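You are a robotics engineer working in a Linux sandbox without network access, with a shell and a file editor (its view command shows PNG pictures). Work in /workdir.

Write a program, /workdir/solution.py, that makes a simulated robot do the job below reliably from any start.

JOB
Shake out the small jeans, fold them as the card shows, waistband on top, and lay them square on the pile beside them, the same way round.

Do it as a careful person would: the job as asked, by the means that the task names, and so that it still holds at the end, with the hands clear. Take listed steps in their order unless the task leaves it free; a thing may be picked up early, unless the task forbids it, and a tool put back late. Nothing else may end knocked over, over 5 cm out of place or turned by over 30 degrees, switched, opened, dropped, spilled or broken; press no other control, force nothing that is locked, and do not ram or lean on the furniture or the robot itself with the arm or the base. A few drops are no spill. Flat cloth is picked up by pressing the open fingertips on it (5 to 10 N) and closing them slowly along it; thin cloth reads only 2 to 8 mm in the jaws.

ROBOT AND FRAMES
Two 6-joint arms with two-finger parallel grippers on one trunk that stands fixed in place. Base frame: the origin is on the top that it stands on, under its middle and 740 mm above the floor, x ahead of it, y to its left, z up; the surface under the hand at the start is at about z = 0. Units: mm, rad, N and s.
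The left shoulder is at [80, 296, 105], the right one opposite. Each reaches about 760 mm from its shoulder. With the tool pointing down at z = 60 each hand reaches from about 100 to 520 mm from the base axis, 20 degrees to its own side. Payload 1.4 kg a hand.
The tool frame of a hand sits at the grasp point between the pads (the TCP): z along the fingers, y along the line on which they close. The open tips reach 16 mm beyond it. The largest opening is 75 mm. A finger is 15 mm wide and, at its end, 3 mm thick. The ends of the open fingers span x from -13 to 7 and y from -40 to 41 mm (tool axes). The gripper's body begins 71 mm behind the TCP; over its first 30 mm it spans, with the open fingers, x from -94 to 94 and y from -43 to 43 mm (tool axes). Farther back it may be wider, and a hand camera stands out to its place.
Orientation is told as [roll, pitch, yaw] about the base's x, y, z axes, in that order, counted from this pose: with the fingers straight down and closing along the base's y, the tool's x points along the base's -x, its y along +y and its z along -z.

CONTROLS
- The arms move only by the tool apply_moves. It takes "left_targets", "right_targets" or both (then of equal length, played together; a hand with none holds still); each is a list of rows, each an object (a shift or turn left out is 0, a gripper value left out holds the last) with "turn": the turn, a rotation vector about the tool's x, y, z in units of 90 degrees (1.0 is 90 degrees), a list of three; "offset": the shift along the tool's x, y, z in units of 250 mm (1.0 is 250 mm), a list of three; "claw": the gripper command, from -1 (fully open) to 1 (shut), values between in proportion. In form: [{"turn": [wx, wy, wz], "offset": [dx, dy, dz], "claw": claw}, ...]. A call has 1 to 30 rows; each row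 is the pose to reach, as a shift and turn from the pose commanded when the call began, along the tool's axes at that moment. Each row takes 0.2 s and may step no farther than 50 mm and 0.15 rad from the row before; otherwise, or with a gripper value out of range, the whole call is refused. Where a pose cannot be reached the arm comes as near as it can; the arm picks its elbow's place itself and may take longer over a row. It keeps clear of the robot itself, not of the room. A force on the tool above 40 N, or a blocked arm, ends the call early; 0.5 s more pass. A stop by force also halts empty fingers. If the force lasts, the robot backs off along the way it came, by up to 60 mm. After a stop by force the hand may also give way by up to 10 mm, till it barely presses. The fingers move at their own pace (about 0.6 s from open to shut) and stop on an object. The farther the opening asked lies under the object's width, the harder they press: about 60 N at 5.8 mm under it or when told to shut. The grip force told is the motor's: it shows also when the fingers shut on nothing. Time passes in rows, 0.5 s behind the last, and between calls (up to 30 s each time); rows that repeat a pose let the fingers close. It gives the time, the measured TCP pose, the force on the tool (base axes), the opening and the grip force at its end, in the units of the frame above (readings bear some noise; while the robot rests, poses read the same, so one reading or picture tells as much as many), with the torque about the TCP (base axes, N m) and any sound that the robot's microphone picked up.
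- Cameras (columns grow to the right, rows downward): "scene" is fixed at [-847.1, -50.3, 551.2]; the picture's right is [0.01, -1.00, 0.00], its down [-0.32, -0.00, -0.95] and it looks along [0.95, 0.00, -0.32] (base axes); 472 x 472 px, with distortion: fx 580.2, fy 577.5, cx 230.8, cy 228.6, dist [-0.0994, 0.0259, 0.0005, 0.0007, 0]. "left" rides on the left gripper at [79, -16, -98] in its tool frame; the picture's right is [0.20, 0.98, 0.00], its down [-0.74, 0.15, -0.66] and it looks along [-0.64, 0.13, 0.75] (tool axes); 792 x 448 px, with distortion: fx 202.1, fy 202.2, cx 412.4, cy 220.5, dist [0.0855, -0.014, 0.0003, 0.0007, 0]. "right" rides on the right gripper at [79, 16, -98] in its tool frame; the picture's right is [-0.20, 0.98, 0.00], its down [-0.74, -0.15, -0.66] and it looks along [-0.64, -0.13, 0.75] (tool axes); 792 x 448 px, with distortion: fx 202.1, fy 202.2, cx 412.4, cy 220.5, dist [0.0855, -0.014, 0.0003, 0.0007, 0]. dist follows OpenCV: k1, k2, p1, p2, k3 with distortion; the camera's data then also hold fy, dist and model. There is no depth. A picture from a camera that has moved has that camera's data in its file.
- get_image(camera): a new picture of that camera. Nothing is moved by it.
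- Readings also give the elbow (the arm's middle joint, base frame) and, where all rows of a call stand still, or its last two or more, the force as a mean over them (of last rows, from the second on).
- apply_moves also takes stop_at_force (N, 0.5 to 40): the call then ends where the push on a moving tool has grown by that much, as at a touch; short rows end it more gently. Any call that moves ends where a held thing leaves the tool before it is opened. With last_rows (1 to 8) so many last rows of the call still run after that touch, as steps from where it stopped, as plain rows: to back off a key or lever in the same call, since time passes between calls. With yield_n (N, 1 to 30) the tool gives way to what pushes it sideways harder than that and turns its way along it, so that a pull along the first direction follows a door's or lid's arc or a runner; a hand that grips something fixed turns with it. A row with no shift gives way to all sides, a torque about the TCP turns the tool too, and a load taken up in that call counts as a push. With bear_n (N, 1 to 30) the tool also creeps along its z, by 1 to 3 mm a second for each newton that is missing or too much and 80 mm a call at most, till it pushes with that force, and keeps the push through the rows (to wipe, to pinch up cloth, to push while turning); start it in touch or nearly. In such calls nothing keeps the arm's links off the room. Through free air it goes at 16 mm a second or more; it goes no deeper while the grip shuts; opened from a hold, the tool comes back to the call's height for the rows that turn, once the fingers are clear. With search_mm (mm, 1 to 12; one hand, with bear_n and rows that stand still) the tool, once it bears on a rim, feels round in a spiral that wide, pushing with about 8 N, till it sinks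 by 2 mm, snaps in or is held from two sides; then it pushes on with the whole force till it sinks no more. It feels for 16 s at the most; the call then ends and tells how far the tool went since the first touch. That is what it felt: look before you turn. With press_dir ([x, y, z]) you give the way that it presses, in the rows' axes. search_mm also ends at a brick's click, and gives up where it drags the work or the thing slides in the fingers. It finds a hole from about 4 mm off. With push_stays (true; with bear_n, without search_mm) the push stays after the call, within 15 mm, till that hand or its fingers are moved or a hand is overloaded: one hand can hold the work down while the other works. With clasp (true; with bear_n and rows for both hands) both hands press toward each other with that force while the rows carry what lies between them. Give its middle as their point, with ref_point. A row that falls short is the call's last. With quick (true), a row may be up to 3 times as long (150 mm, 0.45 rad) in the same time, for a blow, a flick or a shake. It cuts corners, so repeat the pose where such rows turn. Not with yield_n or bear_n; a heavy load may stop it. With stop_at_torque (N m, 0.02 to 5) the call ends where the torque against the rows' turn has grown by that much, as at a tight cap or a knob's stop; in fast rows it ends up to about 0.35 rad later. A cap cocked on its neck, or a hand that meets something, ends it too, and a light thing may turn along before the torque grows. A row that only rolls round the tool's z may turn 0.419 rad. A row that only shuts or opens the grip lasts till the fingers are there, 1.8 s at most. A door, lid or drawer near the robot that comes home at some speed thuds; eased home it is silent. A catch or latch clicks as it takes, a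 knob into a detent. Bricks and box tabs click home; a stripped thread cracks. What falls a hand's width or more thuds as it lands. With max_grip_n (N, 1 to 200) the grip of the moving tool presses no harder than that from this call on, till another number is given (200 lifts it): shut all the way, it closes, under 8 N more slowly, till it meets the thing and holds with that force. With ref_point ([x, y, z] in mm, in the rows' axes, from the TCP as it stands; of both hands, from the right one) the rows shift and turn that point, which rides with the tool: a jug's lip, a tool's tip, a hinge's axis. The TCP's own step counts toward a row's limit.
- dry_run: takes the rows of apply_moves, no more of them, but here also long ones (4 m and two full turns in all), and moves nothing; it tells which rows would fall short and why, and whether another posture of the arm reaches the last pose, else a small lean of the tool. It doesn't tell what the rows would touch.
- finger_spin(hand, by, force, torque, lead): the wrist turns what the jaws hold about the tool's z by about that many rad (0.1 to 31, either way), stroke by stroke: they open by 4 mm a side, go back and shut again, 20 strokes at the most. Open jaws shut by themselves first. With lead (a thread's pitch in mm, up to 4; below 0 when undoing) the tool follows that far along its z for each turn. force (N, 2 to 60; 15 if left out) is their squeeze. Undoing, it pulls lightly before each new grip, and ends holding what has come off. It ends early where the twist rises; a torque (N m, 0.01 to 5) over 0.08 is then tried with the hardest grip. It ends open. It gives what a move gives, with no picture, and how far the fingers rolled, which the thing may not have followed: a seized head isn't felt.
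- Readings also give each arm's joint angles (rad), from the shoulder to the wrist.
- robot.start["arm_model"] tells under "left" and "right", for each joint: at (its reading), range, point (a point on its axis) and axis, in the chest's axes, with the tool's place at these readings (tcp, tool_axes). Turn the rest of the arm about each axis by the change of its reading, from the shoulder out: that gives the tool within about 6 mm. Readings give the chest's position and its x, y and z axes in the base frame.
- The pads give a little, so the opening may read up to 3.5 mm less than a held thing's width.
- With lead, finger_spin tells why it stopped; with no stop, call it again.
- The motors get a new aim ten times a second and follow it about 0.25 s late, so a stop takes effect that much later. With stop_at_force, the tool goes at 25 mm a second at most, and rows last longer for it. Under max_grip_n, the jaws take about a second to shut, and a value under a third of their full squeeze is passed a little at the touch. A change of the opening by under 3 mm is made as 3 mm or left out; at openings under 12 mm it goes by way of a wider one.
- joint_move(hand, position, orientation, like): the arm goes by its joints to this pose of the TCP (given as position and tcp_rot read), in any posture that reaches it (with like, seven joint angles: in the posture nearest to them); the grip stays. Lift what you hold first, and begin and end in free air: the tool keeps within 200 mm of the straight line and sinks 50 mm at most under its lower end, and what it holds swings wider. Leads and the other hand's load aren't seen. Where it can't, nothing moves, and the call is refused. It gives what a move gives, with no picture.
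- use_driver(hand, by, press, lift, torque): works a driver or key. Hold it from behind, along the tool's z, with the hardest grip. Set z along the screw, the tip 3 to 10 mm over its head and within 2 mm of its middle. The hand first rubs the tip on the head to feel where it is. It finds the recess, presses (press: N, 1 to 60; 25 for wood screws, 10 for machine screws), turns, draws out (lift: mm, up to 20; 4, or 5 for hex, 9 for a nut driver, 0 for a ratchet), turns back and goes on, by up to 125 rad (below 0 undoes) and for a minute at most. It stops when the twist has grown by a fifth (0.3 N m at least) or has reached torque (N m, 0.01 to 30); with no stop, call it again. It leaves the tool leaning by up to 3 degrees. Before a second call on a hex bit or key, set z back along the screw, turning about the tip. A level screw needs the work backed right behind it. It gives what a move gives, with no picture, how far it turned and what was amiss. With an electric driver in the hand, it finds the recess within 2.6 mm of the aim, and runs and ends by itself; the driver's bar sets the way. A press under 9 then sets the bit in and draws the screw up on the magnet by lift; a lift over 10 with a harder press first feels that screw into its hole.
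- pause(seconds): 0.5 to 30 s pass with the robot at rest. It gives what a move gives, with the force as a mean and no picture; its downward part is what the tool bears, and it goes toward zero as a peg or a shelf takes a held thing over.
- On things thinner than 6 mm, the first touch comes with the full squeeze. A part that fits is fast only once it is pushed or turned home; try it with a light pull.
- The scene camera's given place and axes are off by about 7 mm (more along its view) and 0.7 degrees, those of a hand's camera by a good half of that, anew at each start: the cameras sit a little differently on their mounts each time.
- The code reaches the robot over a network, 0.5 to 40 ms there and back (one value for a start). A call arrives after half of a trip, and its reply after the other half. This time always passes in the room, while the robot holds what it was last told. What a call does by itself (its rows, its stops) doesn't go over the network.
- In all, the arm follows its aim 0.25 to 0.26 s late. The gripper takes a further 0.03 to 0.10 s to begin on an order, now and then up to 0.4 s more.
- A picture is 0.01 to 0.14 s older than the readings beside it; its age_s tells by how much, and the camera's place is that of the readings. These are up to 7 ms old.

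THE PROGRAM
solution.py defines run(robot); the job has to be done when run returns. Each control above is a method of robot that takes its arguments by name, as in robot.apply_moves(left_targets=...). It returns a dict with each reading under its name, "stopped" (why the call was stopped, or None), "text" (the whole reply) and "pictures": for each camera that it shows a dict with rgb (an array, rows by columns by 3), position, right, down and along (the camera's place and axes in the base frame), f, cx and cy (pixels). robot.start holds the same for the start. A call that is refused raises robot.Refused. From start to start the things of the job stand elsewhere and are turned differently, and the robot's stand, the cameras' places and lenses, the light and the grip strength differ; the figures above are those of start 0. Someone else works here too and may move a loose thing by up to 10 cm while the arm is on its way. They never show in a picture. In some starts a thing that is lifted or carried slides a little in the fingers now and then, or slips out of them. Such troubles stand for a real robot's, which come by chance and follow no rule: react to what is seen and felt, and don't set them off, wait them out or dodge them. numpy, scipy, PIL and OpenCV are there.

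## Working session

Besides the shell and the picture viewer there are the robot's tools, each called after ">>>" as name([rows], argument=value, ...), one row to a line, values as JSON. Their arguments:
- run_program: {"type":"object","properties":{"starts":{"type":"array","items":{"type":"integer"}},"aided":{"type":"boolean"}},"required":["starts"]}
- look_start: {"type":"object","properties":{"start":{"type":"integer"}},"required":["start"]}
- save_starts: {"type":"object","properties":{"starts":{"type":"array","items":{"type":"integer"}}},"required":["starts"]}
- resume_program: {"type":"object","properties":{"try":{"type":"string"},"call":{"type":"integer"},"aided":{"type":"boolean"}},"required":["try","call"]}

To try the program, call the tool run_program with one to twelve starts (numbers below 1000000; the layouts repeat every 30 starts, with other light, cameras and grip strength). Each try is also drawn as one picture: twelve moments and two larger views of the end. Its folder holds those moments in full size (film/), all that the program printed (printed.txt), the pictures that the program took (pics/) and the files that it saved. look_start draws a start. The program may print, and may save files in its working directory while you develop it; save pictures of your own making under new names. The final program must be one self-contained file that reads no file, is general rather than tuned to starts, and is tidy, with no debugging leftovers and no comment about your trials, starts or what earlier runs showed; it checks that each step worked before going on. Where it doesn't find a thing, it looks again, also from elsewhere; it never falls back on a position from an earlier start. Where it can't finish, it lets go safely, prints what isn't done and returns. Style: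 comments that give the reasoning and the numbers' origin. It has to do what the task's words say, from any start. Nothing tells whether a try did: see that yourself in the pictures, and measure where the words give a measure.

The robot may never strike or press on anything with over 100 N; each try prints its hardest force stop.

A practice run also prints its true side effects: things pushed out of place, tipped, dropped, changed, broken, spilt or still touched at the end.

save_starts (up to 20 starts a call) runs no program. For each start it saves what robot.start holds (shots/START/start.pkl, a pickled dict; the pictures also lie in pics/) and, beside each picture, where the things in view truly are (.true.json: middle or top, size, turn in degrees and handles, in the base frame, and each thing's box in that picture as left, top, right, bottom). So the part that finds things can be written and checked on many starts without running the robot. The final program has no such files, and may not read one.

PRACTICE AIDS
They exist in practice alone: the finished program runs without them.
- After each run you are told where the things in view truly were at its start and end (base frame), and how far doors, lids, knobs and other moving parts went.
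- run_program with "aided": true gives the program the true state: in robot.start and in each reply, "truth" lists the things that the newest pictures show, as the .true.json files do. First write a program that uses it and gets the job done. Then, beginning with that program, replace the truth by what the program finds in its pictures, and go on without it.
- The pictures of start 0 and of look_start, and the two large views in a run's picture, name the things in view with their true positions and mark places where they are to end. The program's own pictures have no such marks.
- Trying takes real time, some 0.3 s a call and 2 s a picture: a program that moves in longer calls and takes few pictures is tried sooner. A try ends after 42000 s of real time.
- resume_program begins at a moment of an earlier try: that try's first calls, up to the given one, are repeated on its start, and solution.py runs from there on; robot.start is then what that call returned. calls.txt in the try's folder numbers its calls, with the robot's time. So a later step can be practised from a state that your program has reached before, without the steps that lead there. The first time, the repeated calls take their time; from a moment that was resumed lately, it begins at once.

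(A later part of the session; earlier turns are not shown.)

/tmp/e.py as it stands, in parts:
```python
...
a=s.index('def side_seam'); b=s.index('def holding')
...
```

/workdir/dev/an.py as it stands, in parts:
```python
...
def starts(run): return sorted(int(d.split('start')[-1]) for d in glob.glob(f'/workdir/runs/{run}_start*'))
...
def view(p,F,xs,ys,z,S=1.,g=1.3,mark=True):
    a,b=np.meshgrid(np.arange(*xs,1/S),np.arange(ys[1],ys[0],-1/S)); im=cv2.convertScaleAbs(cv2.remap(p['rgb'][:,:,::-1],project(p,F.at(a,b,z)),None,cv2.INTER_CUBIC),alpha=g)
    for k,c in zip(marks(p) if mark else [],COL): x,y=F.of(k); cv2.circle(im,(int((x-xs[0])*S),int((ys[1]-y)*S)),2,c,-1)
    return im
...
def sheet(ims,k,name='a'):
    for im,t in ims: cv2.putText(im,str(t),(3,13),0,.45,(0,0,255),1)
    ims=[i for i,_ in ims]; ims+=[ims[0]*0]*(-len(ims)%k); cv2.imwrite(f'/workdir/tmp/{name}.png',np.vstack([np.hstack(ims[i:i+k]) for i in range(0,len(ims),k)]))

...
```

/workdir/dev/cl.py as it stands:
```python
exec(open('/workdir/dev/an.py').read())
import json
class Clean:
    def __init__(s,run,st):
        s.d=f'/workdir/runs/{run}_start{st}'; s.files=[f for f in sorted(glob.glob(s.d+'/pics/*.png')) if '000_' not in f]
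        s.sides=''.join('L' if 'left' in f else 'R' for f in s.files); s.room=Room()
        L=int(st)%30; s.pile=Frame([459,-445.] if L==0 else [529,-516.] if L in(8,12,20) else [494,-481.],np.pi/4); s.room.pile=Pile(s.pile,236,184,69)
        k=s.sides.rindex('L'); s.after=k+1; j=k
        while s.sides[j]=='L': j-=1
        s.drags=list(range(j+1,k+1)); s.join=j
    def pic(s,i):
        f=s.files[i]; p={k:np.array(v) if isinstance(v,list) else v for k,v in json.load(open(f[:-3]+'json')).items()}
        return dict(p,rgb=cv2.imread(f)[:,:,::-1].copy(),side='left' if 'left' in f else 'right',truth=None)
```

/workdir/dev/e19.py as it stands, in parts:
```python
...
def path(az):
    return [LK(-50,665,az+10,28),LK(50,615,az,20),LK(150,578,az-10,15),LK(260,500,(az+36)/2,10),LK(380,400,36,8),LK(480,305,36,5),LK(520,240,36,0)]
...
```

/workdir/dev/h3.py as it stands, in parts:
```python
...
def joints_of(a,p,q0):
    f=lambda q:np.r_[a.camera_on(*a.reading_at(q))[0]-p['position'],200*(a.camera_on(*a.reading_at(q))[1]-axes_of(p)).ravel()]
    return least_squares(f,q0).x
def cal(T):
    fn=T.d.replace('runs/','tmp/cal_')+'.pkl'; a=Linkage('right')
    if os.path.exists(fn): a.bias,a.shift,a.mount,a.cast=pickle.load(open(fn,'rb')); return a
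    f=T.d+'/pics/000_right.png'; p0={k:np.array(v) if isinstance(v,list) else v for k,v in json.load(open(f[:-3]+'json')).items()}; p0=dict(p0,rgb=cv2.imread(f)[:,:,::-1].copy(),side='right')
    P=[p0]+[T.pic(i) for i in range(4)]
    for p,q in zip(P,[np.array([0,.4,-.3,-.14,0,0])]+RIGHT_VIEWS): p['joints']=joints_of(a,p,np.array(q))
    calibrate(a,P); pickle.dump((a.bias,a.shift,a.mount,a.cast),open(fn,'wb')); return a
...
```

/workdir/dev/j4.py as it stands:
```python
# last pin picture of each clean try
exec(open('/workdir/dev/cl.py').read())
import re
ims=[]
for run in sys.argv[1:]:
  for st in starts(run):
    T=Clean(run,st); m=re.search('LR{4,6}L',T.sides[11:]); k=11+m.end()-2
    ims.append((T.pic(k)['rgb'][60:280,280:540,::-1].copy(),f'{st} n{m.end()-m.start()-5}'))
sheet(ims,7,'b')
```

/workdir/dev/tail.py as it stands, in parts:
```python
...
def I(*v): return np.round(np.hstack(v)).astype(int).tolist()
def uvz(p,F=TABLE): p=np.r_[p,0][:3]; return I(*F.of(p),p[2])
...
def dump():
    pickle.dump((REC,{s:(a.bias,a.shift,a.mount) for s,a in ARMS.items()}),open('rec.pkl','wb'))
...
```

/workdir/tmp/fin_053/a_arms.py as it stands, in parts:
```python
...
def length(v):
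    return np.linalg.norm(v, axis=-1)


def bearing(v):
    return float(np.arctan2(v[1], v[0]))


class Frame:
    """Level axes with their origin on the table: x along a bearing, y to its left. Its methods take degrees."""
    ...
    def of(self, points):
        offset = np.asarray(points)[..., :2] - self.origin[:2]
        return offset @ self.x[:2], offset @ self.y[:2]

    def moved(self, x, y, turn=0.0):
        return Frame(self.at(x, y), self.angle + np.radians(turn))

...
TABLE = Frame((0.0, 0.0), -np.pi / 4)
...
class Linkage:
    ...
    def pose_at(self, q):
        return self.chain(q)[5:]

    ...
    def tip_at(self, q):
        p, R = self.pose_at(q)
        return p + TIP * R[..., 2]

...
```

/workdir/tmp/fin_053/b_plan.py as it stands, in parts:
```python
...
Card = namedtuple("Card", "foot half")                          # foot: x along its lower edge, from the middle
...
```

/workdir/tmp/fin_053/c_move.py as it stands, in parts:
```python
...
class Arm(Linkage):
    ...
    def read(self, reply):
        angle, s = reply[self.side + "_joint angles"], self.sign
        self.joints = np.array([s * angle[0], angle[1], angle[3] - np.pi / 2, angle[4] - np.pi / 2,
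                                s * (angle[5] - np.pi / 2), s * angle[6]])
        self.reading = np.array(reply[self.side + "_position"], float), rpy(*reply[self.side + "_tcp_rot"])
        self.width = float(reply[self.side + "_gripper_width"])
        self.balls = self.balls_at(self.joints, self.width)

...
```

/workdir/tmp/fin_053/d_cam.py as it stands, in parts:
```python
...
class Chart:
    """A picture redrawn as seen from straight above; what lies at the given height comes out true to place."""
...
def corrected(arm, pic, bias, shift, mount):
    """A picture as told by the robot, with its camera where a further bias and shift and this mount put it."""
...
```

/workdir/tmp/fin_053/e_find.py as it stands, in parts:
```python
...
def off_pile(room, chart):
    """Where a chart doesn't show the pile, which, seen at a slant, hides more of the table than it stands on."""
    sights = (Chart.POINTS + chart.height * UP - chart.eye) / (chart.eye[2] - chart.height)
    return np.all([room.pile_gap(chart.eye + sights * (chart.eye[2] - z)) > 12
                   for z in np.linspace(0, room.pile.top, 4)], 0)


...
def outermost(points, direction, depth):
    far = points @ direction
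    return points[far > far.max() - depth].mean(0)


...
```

View /workdir/tmp/a.png

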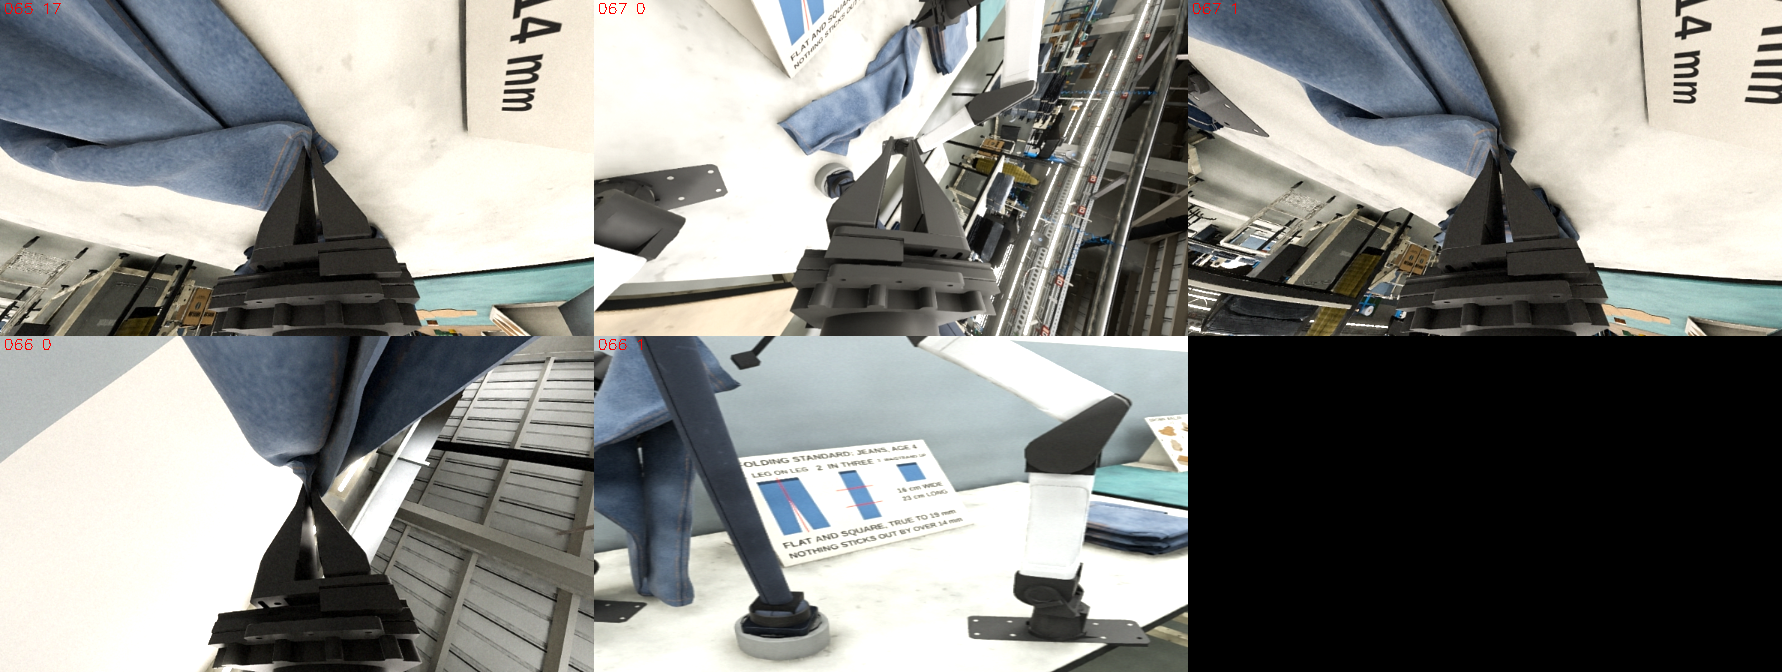

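View /workdir/tmp/b.png

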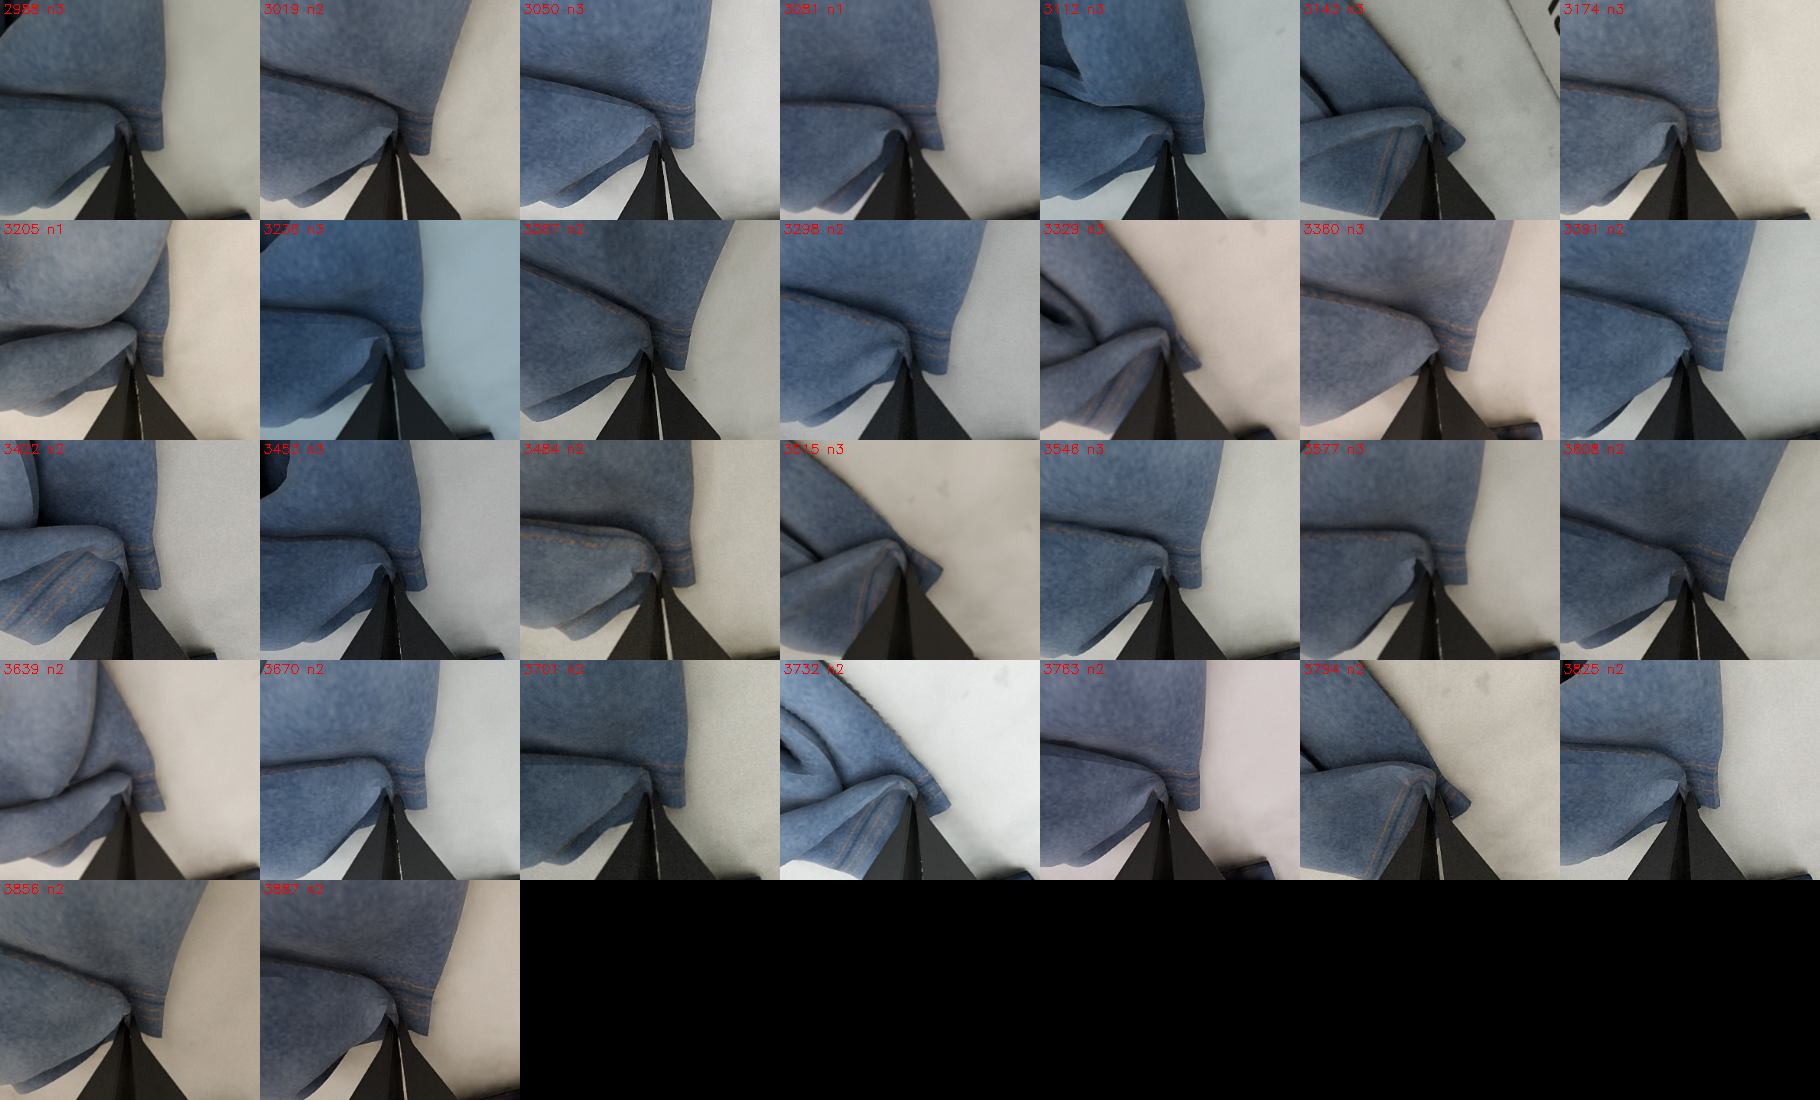

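```bash
cd /workdir; python3 dev/j4.py 048 053 054; python3 - <<'EOF'
import sys
exec(open('/workdir/dev/cl.py').read())
for run in '048 053 054 057 058 065'.split():
    print(run,' '.join(f"{st}:{len(Clean(run,st).drags)}" for st in starts(run)))
EOF
sed -n 1,34p dev/an.py; cat dev/x18.py; cat fin/e_find.py | sed -n 1,176p | grep -n "def find_corner" -A28; grep -n "def outermost" -A8 fin/e_find.py; grep -n "def opening_angle" -A10 fin/e_find.py
```

```text
048 1500:4 1531:4 1562:1 1593:3 1624:1 1655:2 1686:1 1717:1 1748:1 1779:6 1810:2 1841:4
053 2244:1 2275:2 2306:4 2337:2 2368:1 2399:2 2430:1 2461:4 2492:1 2523:1 2554:2 2585:2
054 2616:2 2647:2 2678:2 2709:1 2740:2 2771:2 2802:1 2833:1 2864:1 2895:2 2926:1 2957:2
057 2988:3 3019:1 3050:1 3081:1 3112:4 3143:2 3174:3 3205:1 3236:2 3267:1 3298:1 3329:1
058 3360:4 3391:2 3422:1 3453:6 3484:1 3515:1 3546:1 3577:1 3608:1 3639:1 3670:2 3701:3
065 3732:2 3763:1 3794:2 3825:1 3856:1 3887:2
import sys,os,glob,pickle,re
for f in sorted(glob.glob('/workdir/fin/*.py')): exec(open(f).read())
np.set_printoptions(precision=1,suppress=True,linewidth=200)
def I(*v): return np.round(np.hstack(v)).astype(int).tolist()
def uvz(p,F=TABLE): p=np.r_[p,0][:3]; return I(*F.of(p),p[2])
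def starts(run): return sorted(int(d.split('start')[-1]) for d in glob.glob(f'/workdir/runs/{run}_start*'))
class Try:
    def __init__(s,run,st):
        s.d=f'/workdir/runs/{run}_start{st}'; s.st=st; s.rec,cal=pickle.load(open(s.d+'/rec.pkl','rb')); s.arms={}
        for k,v in cal.items(): a=s.arms[k]=Linkage(k); a.bias,a.shift,a.mount=v
        fs={c:sorted(glob.glob(f'{s.d}/pics/*_{c}.png'))[1:] for c in('left','right','scene')}
        for r in s.rec: r['file']=fs[r['side']].pop(0) if fs[r['side']] else None
        s.log=open(s.d+'/log.txt').read().split('\n'); s.room=Room()
        c=s.frame('find_card'); s.room.card=Card(c,230.) if c else s.room.card
        L=int(st)%30; s.pile=Frame([459,-445.] if L==0 else [529,-516.] if L in(8,12,20) else [494,-481.],np.pi/4); s.room.pile=Pile(s.pile,236,184,69)
    def frame(s,name,n=-1):
        m=[re.search(r'F\[(-?\d+), (-?\d+)\]@(-?[\d.]+)',l) for l in s.log if l.startswith('SEE '+name)]; m=[k for k in m if k]
        return TABLE.moved(*map(float,m[n].groups())) if m else None
    def find(s,tag,n=-1,cam=None):
        R=[r for r in s.rec if re.fullmatch(tag.replace('+','\\+'),r['tag']) and cam in(None,r['side'])]
        return R[n] if -len(R)<=n<len(R) else None
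    def pic(s,r):
        p=dict(r,rgb=cv2.imread(r['file'])[:,:,::-1].copy())
        return p if r['side']=='scene' else corrected(s.arms[r['side']],p,0.,0.,s.arms[r['side']].mount)
def project(p,P): return pixels(p,(P-p['position'])@axes_of(p).T).astype(np.float32)
COL=[(0,255,0),(255,255,0),(0,0,255),(255,0,255),(0,255,255)]
def marks(r): t=r['truth']; return [np.array(k) for k in t['own_corners']+[t['neck']]] if t else []
def view(p,F,xs,ys,z,S=1.,g=1.3,mark=True):
    a,b=np.meshgrid(np.arange(*xs,1/S),np.arange(ys[1],ys[0],-1/S)); im=cv2.convertScaleAbs(cv2.remap(p['rgb'][:,:,::-1],project(p,F.at(a,b,z)),None,cv2.INTER_CUBIC),alpha=g)
    for k,c in zip(marks(p) if mark else [],COL): x,y=F.of(k); cv2.circle(im,(int((x-xs[0])*S),int((ys[1]-y)*S)),2,c,-1)
    return im
def zoom(p,at,wh=(300,300),S=1.,g=1.3):
    d=at-p['position']; d/=length(d); x=np.cross(d,UP); x/=length(x); y=np.cross(d,x)
    a,b=np.meshgrid(np.arange(-wh[0]/2,wh[0]/2,1/S),np.arange(-wh[1]/2,wh[1]/2,1/S)); return cv2.convertScaleAbs(cv2.remap(p['rgb'][:,:,::-1],project(p,at+a[...,None]*x+b[...,None]*y),None,cv2.INTER_CUBIC),alpha=g)


wrap(Arm,'squeeze',lambda r,a,w:(log('SQ',a.side,w,a.width),snap('sq','left','right') if a.side=='right' else None)[3:] or None)
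def after_run(): log('END',REC[-1]['truth'])
_inspect=inspect
def inspect(a):
    try: _inspect(a)
    except Trouble as t: print(t)
_follow=Arm.follow
def follow(a,legs,mm=45.,trim=(0.,0.)):
    if where()=='lay_on_pile' and mm==32:
        for part in (legs[:4],legs[4:5],legs[5:]): _follow(a,part,mm); snap('k','scene')
    elif where()=='lay_on_pile' and mm==24:
        _follow(a,legs,mm,trim); snap('k','right')
    else: _follow(a,legs,mm,trim)
Arm.follow=follow
wrap(G,'side_seam',lambda r,room,pic,g,*h:log('OFF' if h else 'SEAM',show(r),I(g.of(r.origin))))
122:def find_corner(points, guess, span, depth, doubt):
123-    """A corner of cloth within doubt of a guess, as axes: x along its straight edge, y into the cloth.
124-
125-    The edge is fitted over a span of x; the corner is where a strip of this depth along the edge ends.
126-    """
127-    marks = np.arange(*span, 5.0)
128-    for _ in range(2):
129-        x, y = guess.of(points)
130-        rim = np.array([y[(abs(y) < doubt) & (abs(x - m) < 2.5)].min(initial=doubt) for m in marks]) - Chart.CELL / 2
131-        a, b = least_squares(lambda k: k[0] + k[1] * marks - rim, [np.median(rim), 0], loss="cauchy", f_scale=2.0).x
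132-        straight = np.mean((abs(a + b * marks - rim) < 4) & (abs(rim) < doubt - 4))
133-        guess = guess.moved(0, a, np.degrees(np.arctan(b)))
134-        x, y = guess.of(points)
135-        strip = x[(y > 4) & (y < depth) & (abs(x) < doubt)]
136-        if len(strip) < 10:
137-            return None
138-        end = np.percentile(strip, 2)
139-        guess = guess.moved(end, 0)
140-    if straight > 0.6 and abs(end) < doubt / 2:
141-        return guess
142-
143-
144-def opening_angle(points, corner):
145-    """The angle of a corner in degrees, from how much of a ring round it is cloth."""
146-    far = length(points - corner)
147-    return 360 * area(points[(far > 20) & (far < 55)]) / (np.pi * (55 ** 2 - 20 ** 2))
148-
149-
150-def find_band(chart, points, towards_fold):
117:def outermost(points, direction, depth):
118-    far = points @ direction
119-    return points[far > far.max() - depth].mean(0)
120-
121-
122-def find_corner(points, guess, span, depth, doubt):
123-    """A corner of cloth within doubt of a guess, as axes: x along its straight edge, y into the cloth.
124-
125-    The edge is fitted over a span of x; the corner is where a strip of this depth along the edge ends.
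144:def opening_angle(points, corner):
145-    """The angle of a corner in degrees, from how much of a ring round it is cloth."""
146-    far = length(points - corner)
147-    return 360 * area(points[(far > 20) & (far < 55)]) / (np.pi * (55 ** 2 - 20 ** 2))
148-
149-
150-def find_band(chart, points, towards_fold):
151-    """Axes where the edge of the band, laid back on the legs, crosses their middle line; x points at the fold."""
152-    middle, long, _ = box(points)
153-    middle = middle.moved(0, 0, 180 * (middle.x @ towards_fold < 0))
154-    near = length(Chart.POINTS - middle.origin) < 110
```

View /workdir/tmp/b.png

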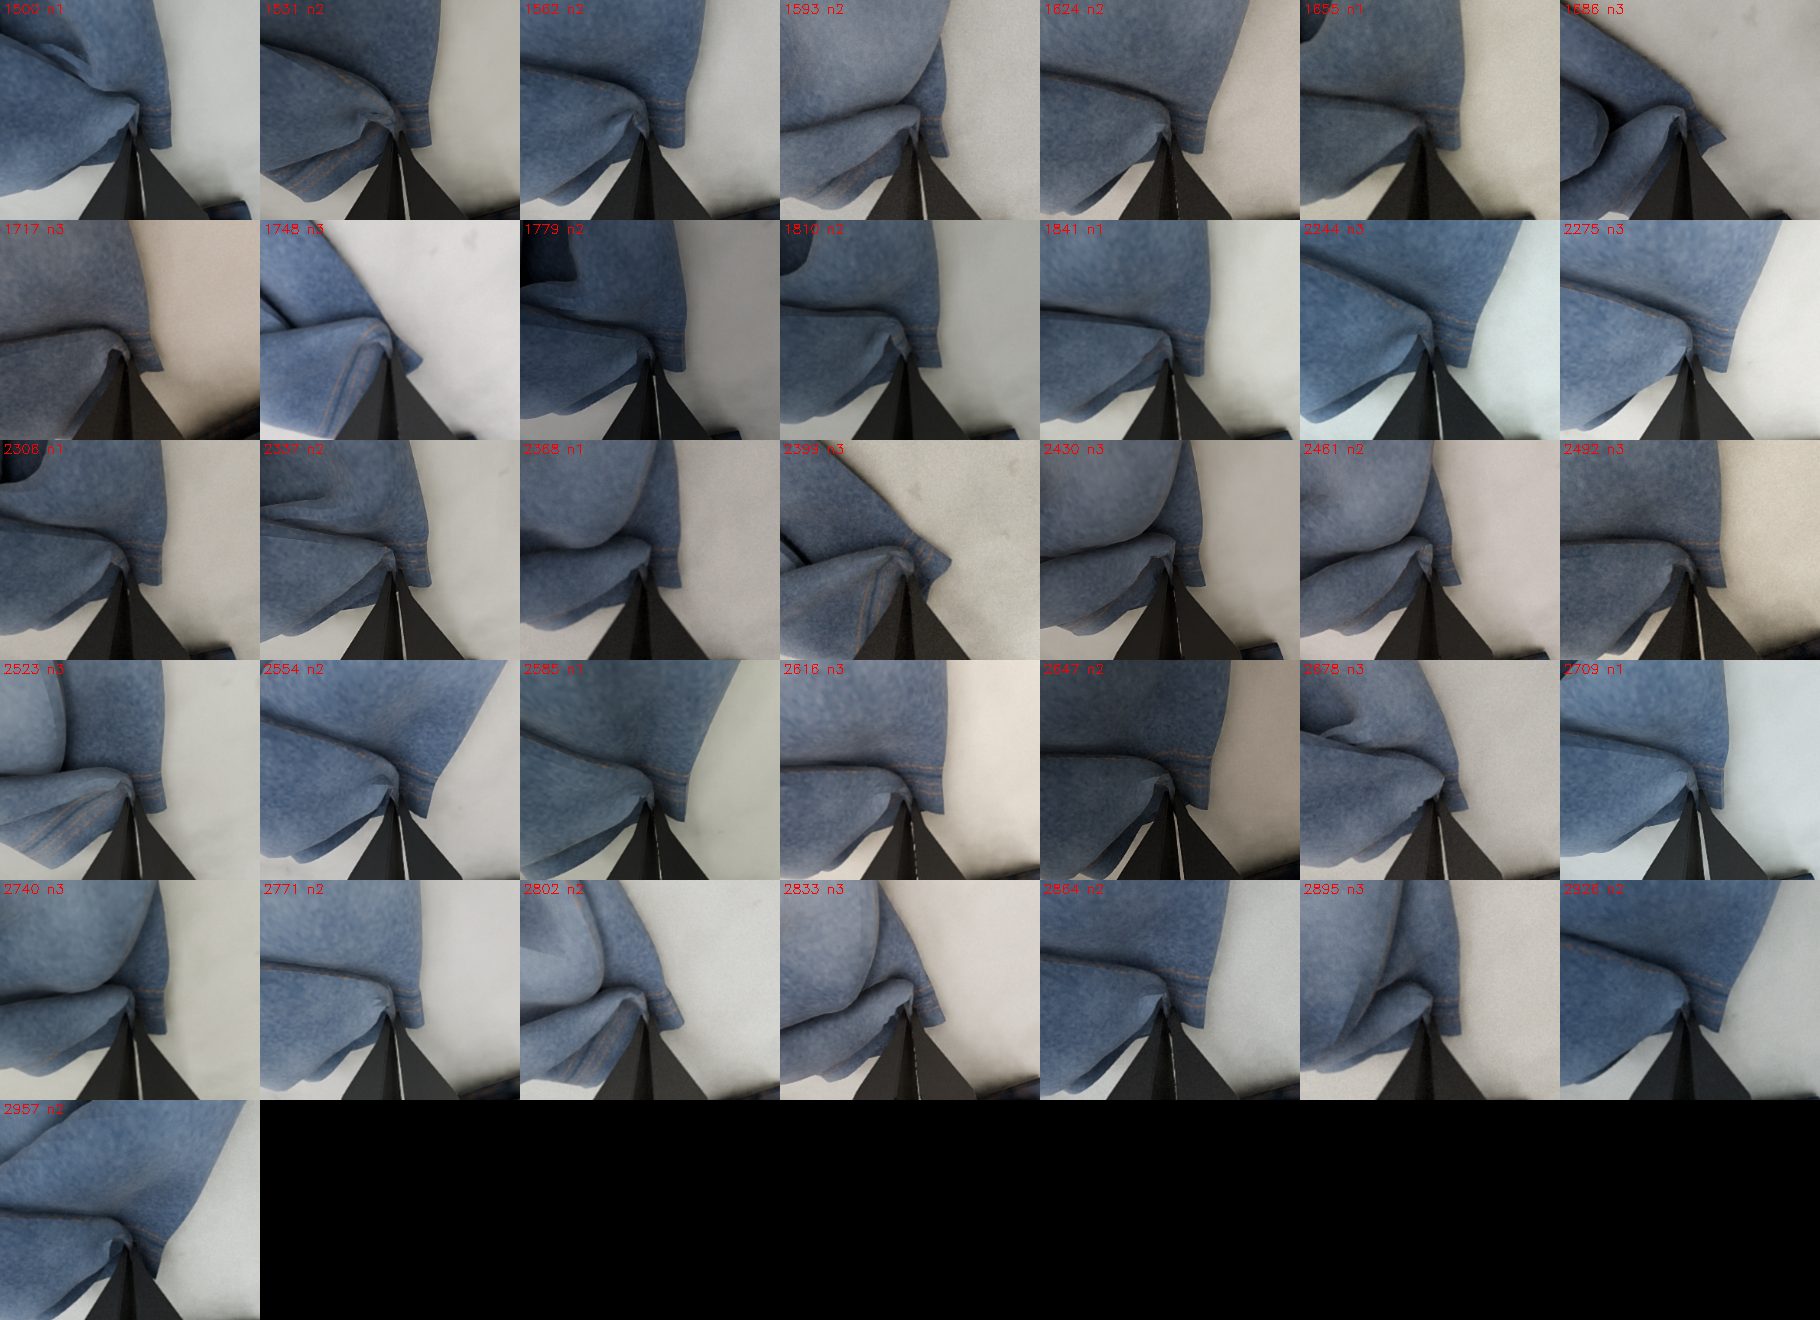

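```bash
cd /workdir && cat > dev/j5.py <<'EOF'
# replay of the seam finder on the first join of clean tries
src=open('/workdir/dev/h3.py').read().split("if __name__")[0]; exec(src)
def load(run,st):
    fn=f'/workdir/tmp/join_{st}.pkl'
    if os.path.exists(fn): return pickle.load(open(fn,'rb'))
    T=Clean(run,st); a=cal(T); m=re.search('LR{4,6}L',T.sides[11:]); k0=11+m.start(); P=[dict(T.pic(k0),cast=None)]
    for k in range(k0+1,11+m.end()-1):
        p=T.pic(k); p['joints']=joints_of(a,p,np.array([0,.5,-.2,0,0,-.8])); P.append(dict(corrected(a,p,0.,0.,a.mount),cast=a.cast,tip=a.tip_at(p['joints']),turn=a.pose_at(p['joints'])[1]))
    pickle.dump((P,k0-12),open(fn,'wb')); return P,k0-12
def every():
    for run in '048 053 054 057 058 065'.split():
        for st in starts(run):
            T=Clean(run,st); T.room.card=Card(TABLE.moved(380,400),230.); yield (T,st,*load(run,st))
deg=lambda F:int(round(np.degrees(F.angle-TABLE.angle)))%360
if __name__=='__main__':
  ims=[]
  for T,st,P,lay in every():
    pin=P[-1]; hand=Frame(pin['tip'],bearing(pin['turn'][:,1])); ch=Chart(pin,pin['tip'][2]+2)
    pts=Chart.POINTS[ndimage.binary_opening((ch.blue > 0.14) & (ch.light > 0.2), iterations=2) & off_pile(T.room, ch)]
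    W=hand.moved(0,0,90).moved(-10,-17); near=pts[length(pts-W.origin)<55]; c=outermost(near,W.moved(0,0,-135).x,3)
    x,y=Frame(c,W.angle).of(pts); r=np.hypot(x,y); an=np.degrees(np.arctan2(y,x)); off=[np.percentile(an[(r>a)&(r<b)&(abs(an)<90)],.5) for a,b in((15,30),(40,50))]
    print(st,'lay',lay,'drags',len(T.drags),'hand',deg(W),'off',I(off),'seam',I(deg(W)+np.array(off)),'corner',uvz(c)[:2])
    ims.append((view(P[0],TABLE,(0,640),(-220,260),9,.36),f'{st} {len(T.drags)}'))
  sheet(ims,8)
EOF
time python3 dev/j5.py
```

```text
1500 lay 0 drags 4 hand 166 off [-11, -5] seam [155, 161] corner [465, 80]
1531 lay 0 drags 4 hand 156 off [-3, -10] seam [153, 146] corner [494, 80]
1562 lay 0 drags 1 hand 159 off [-7, -13] seam [152, 146] corner [494, 73]
1593 lay 0 drags 3 hand 166 off [2, -8] seam [168, 158] corner [476, 83]
1624 lay 0 drags 1 hand 164 off [-18, -19] seam [146, 145] corner [479, 60]
1655 lay 0 drags 2 hand 163 off [-11, -13] seam [152, 150] corner [497, 82]
1686 lay 0 drags 1 hand 149 off [41, 22] seam [190, 171] corner [495, 129]
1717 lay 0 drags 1 hand 139 off [9, 2] seam [148, 141] corner [506, 74]
1748 lay 0 drags 1 hand 155 off [23, 21] seam [178, 176] corner [550, 120]
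1779 lay 1 drags 6 hand 167 off [-10, -8] seam [157, 159] corner [508, 97]
1810 lay 0 drags 2 hand 163 off [-8, -8] seam [155, 155] corner [498, 85]
1841 lay 0 drags 4 hand 161 off [-10, -13] seam [151, 148] corner [503, 82]
2244 lay 0 drags 1 hand 171 off [-18, -22] seam [153, 149] corner [486, 76]
2275 lay 0 drags 2 hand 167 off [-15, -20] seam [152, 147] corner [476, 57]
2306 lay 0 drags 4 hand 164 off [-11, -13] seam [153, 151] corner [498, 87]
2337 lay 0 drags 2 hand 165 off [-4, -4] seam [161, 161] corner [488, 110]
2368 lay 0 drags 1 hand 169 off [-10, -9] seam [159, 160] corner [475, 86]
2399 lay 0 drags 2 hand 153 off [24, 28] seam [177, 181] corner [498, 167]
2430 lay 0 drags 1 hand 165 off [-3, -7] seam [162, 158] corner [458, 83]
2461 lay 0 drags 4 hand 159 off [7, -1] seam [166, 158] corner [480, 85]
2492 lay 0 drags 1 hand 151 off [-2, -5] seam [149, 146] corner [502, 81]
2523 lay 0 drags 1 hand 171 off [2, -7] seam [173, 164] corner [506, 112]
2554 lay 0 drags 2 hand 167 off [-19, -26] seam [148, 141] corner [467, 49]
2585 lay 0 drags 2 hand 170 off [-15, -18] seam [155, 152] corner [451, 53]
2616 lay 0 drags 2 hand 158 off [-4, -9] seam [154, 149] corner [496, 75]
2647 lay 0 drags 2 hand 152 off [-10, -15] seam [142, 137] corner [494, 71]
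2678 lay 0 drags 2 hand 153 off [4, 1] seam [157, 154] corner [526, 82]
2709 lay 1 drags 1 hand 162 off [-8, -12] seam [154, 150] corner [490, 81]
2740 lay 0 drags 2 hand 176 off [-7, -11] seam [169, 165] corner [480, 101]
2771 lay 0 drags 2 hand 152 off [-2, -7] seam [150, 145] corner [499, 70]
2802 lay 1 drags 1 hand 150 off [22, 8] seam [172, 158] corner [526, 90]
2833 lay 0 drags 1 hand 152 off [2, 8] seam [154, 160] corner [493, 88]
2864 lay 0 drags 1 hand 157 off [-13, -15] seam [144, 142] corner [496, 71]
2895 lay 0 drags 2 hand 168 off [-13, -9] seam [155, 159] corner [486, 82]
2926 lay 0 drags 1 hand 166 off [-21, -25] seam [145, 141] corner [484, 61]
2957 lay 0 drags 2 hand 163 off [-35, -35] seam [128, 128] corner [472, 59]
2988 lay 0 drags 3 hand 161 off [-3, -10] seam [158, 151] corner [488, 81]
3019 lay 0 drags 1 hand 167 off [-11, -16] seam [156, 151] corner [460, 64]
3050 lay 0 drags 1 hand 157 off [-6, -13] seam [151, 144] corner [526, 72]
3081 lay 0 drags 1 hand 151 off [1, -5] seam [152, 146] corner [478, 73]
3112 lay 0 drags 4 hand 168 off [-6, -5] seam [162, 163] corner [497, 101]
3143 lay 0 drags 2 hand 163 off [39, 17] seam [202, 180] corner [501, 156]
3174 lay 0 drags 3 hand 161 off [0, -8] seam [161, 153] corner [491, 80]
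3205 lay 0 drags 1 hand 167 off [-7, -12] seam [160, 155] corner [477, 73]
3236 lay 0 drags 2 hand 163 off [-2, -8] seam [161, 155] corner [498, 93]
3267 lay 0 drags 1 hand 174 off [-18, -20] seam [156, 154] corner [459, 70]
3298 lay 0 drags 1 hand 165 off [-15, -16] seam [150, 149] corner [477, 68]
3329 lay 0 drags 1 hand 152 off [31, 13] seam [183, 165] corner [497, 112]
3360 lay 0 drags 4 hand 173 off [-16, -20] seam [157, 153] corner [464, 66]
3391 lay 0 drags 2 hand 157 off [-15, -16] seam [142, 141] corner [494, 57]
3422 lay 0 drags 1 hand 165 off [2, -7] seam [167, 158] corner [510, 101]
3453 lay 0 drags 6 hand 162 off [-3, -5] seam [159, 157] corner [496, 91]
3484 lay 0 drags 1 hand 164 off [70, -5] seam [234, 159] corner [484, 72]
3515 lay 0 drags 1 hand 152 off [54, 24] seam [206, 176] corner [497, 145]
3546 lay 0 drags 1 hand 161 off [-7, -13] seam [154, 148] corner [486, 63]
3577 lay 0 drags 1 hand 158 off [-5, -11] seam [153, 147] corner [488, 83]
3608 lay 0 drags 1 hand 171 off [-19, -22] seam [152, 149] corner [508, 68]
3639 lay 1 drags 1 hand 155 off [2, 1] seam [157, 156] corner [484, 80]
3670 lay 0 drags 2 hand 160 off [-4, -11] seam [156, 149] corner [474, 76]
3701 lay 0 drags 3 hand 162 off [-9, -11] seam [153, 151] corner [491, 91]
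3732 lay 0 drags 2 hand 147 off [9, 17] seam [156, 164] corner [543, 111]
3763 lay 0 drags 1 hand 162 off [-6, -11] seam [156, 151] corner [510, 88]
3794 lay 0 drags 2 hand 158 off [35, 21] seam [193, 179] corner [510, 141]
3825 lay 0 drags 1 hand 163 off [-7, -11] seam [156, 152] corner [490, 77]
3856 lay 0 drags 1 hand 171 off [-15, -15] seam [156, 156] corner [456, 53]
3887 lay 0 drags 2 hand 155 off [-13, -18] seam [142, 137] corner [496, 59]
real	0m14.380s
user	0m11.940s
sys	0m1.576s
```

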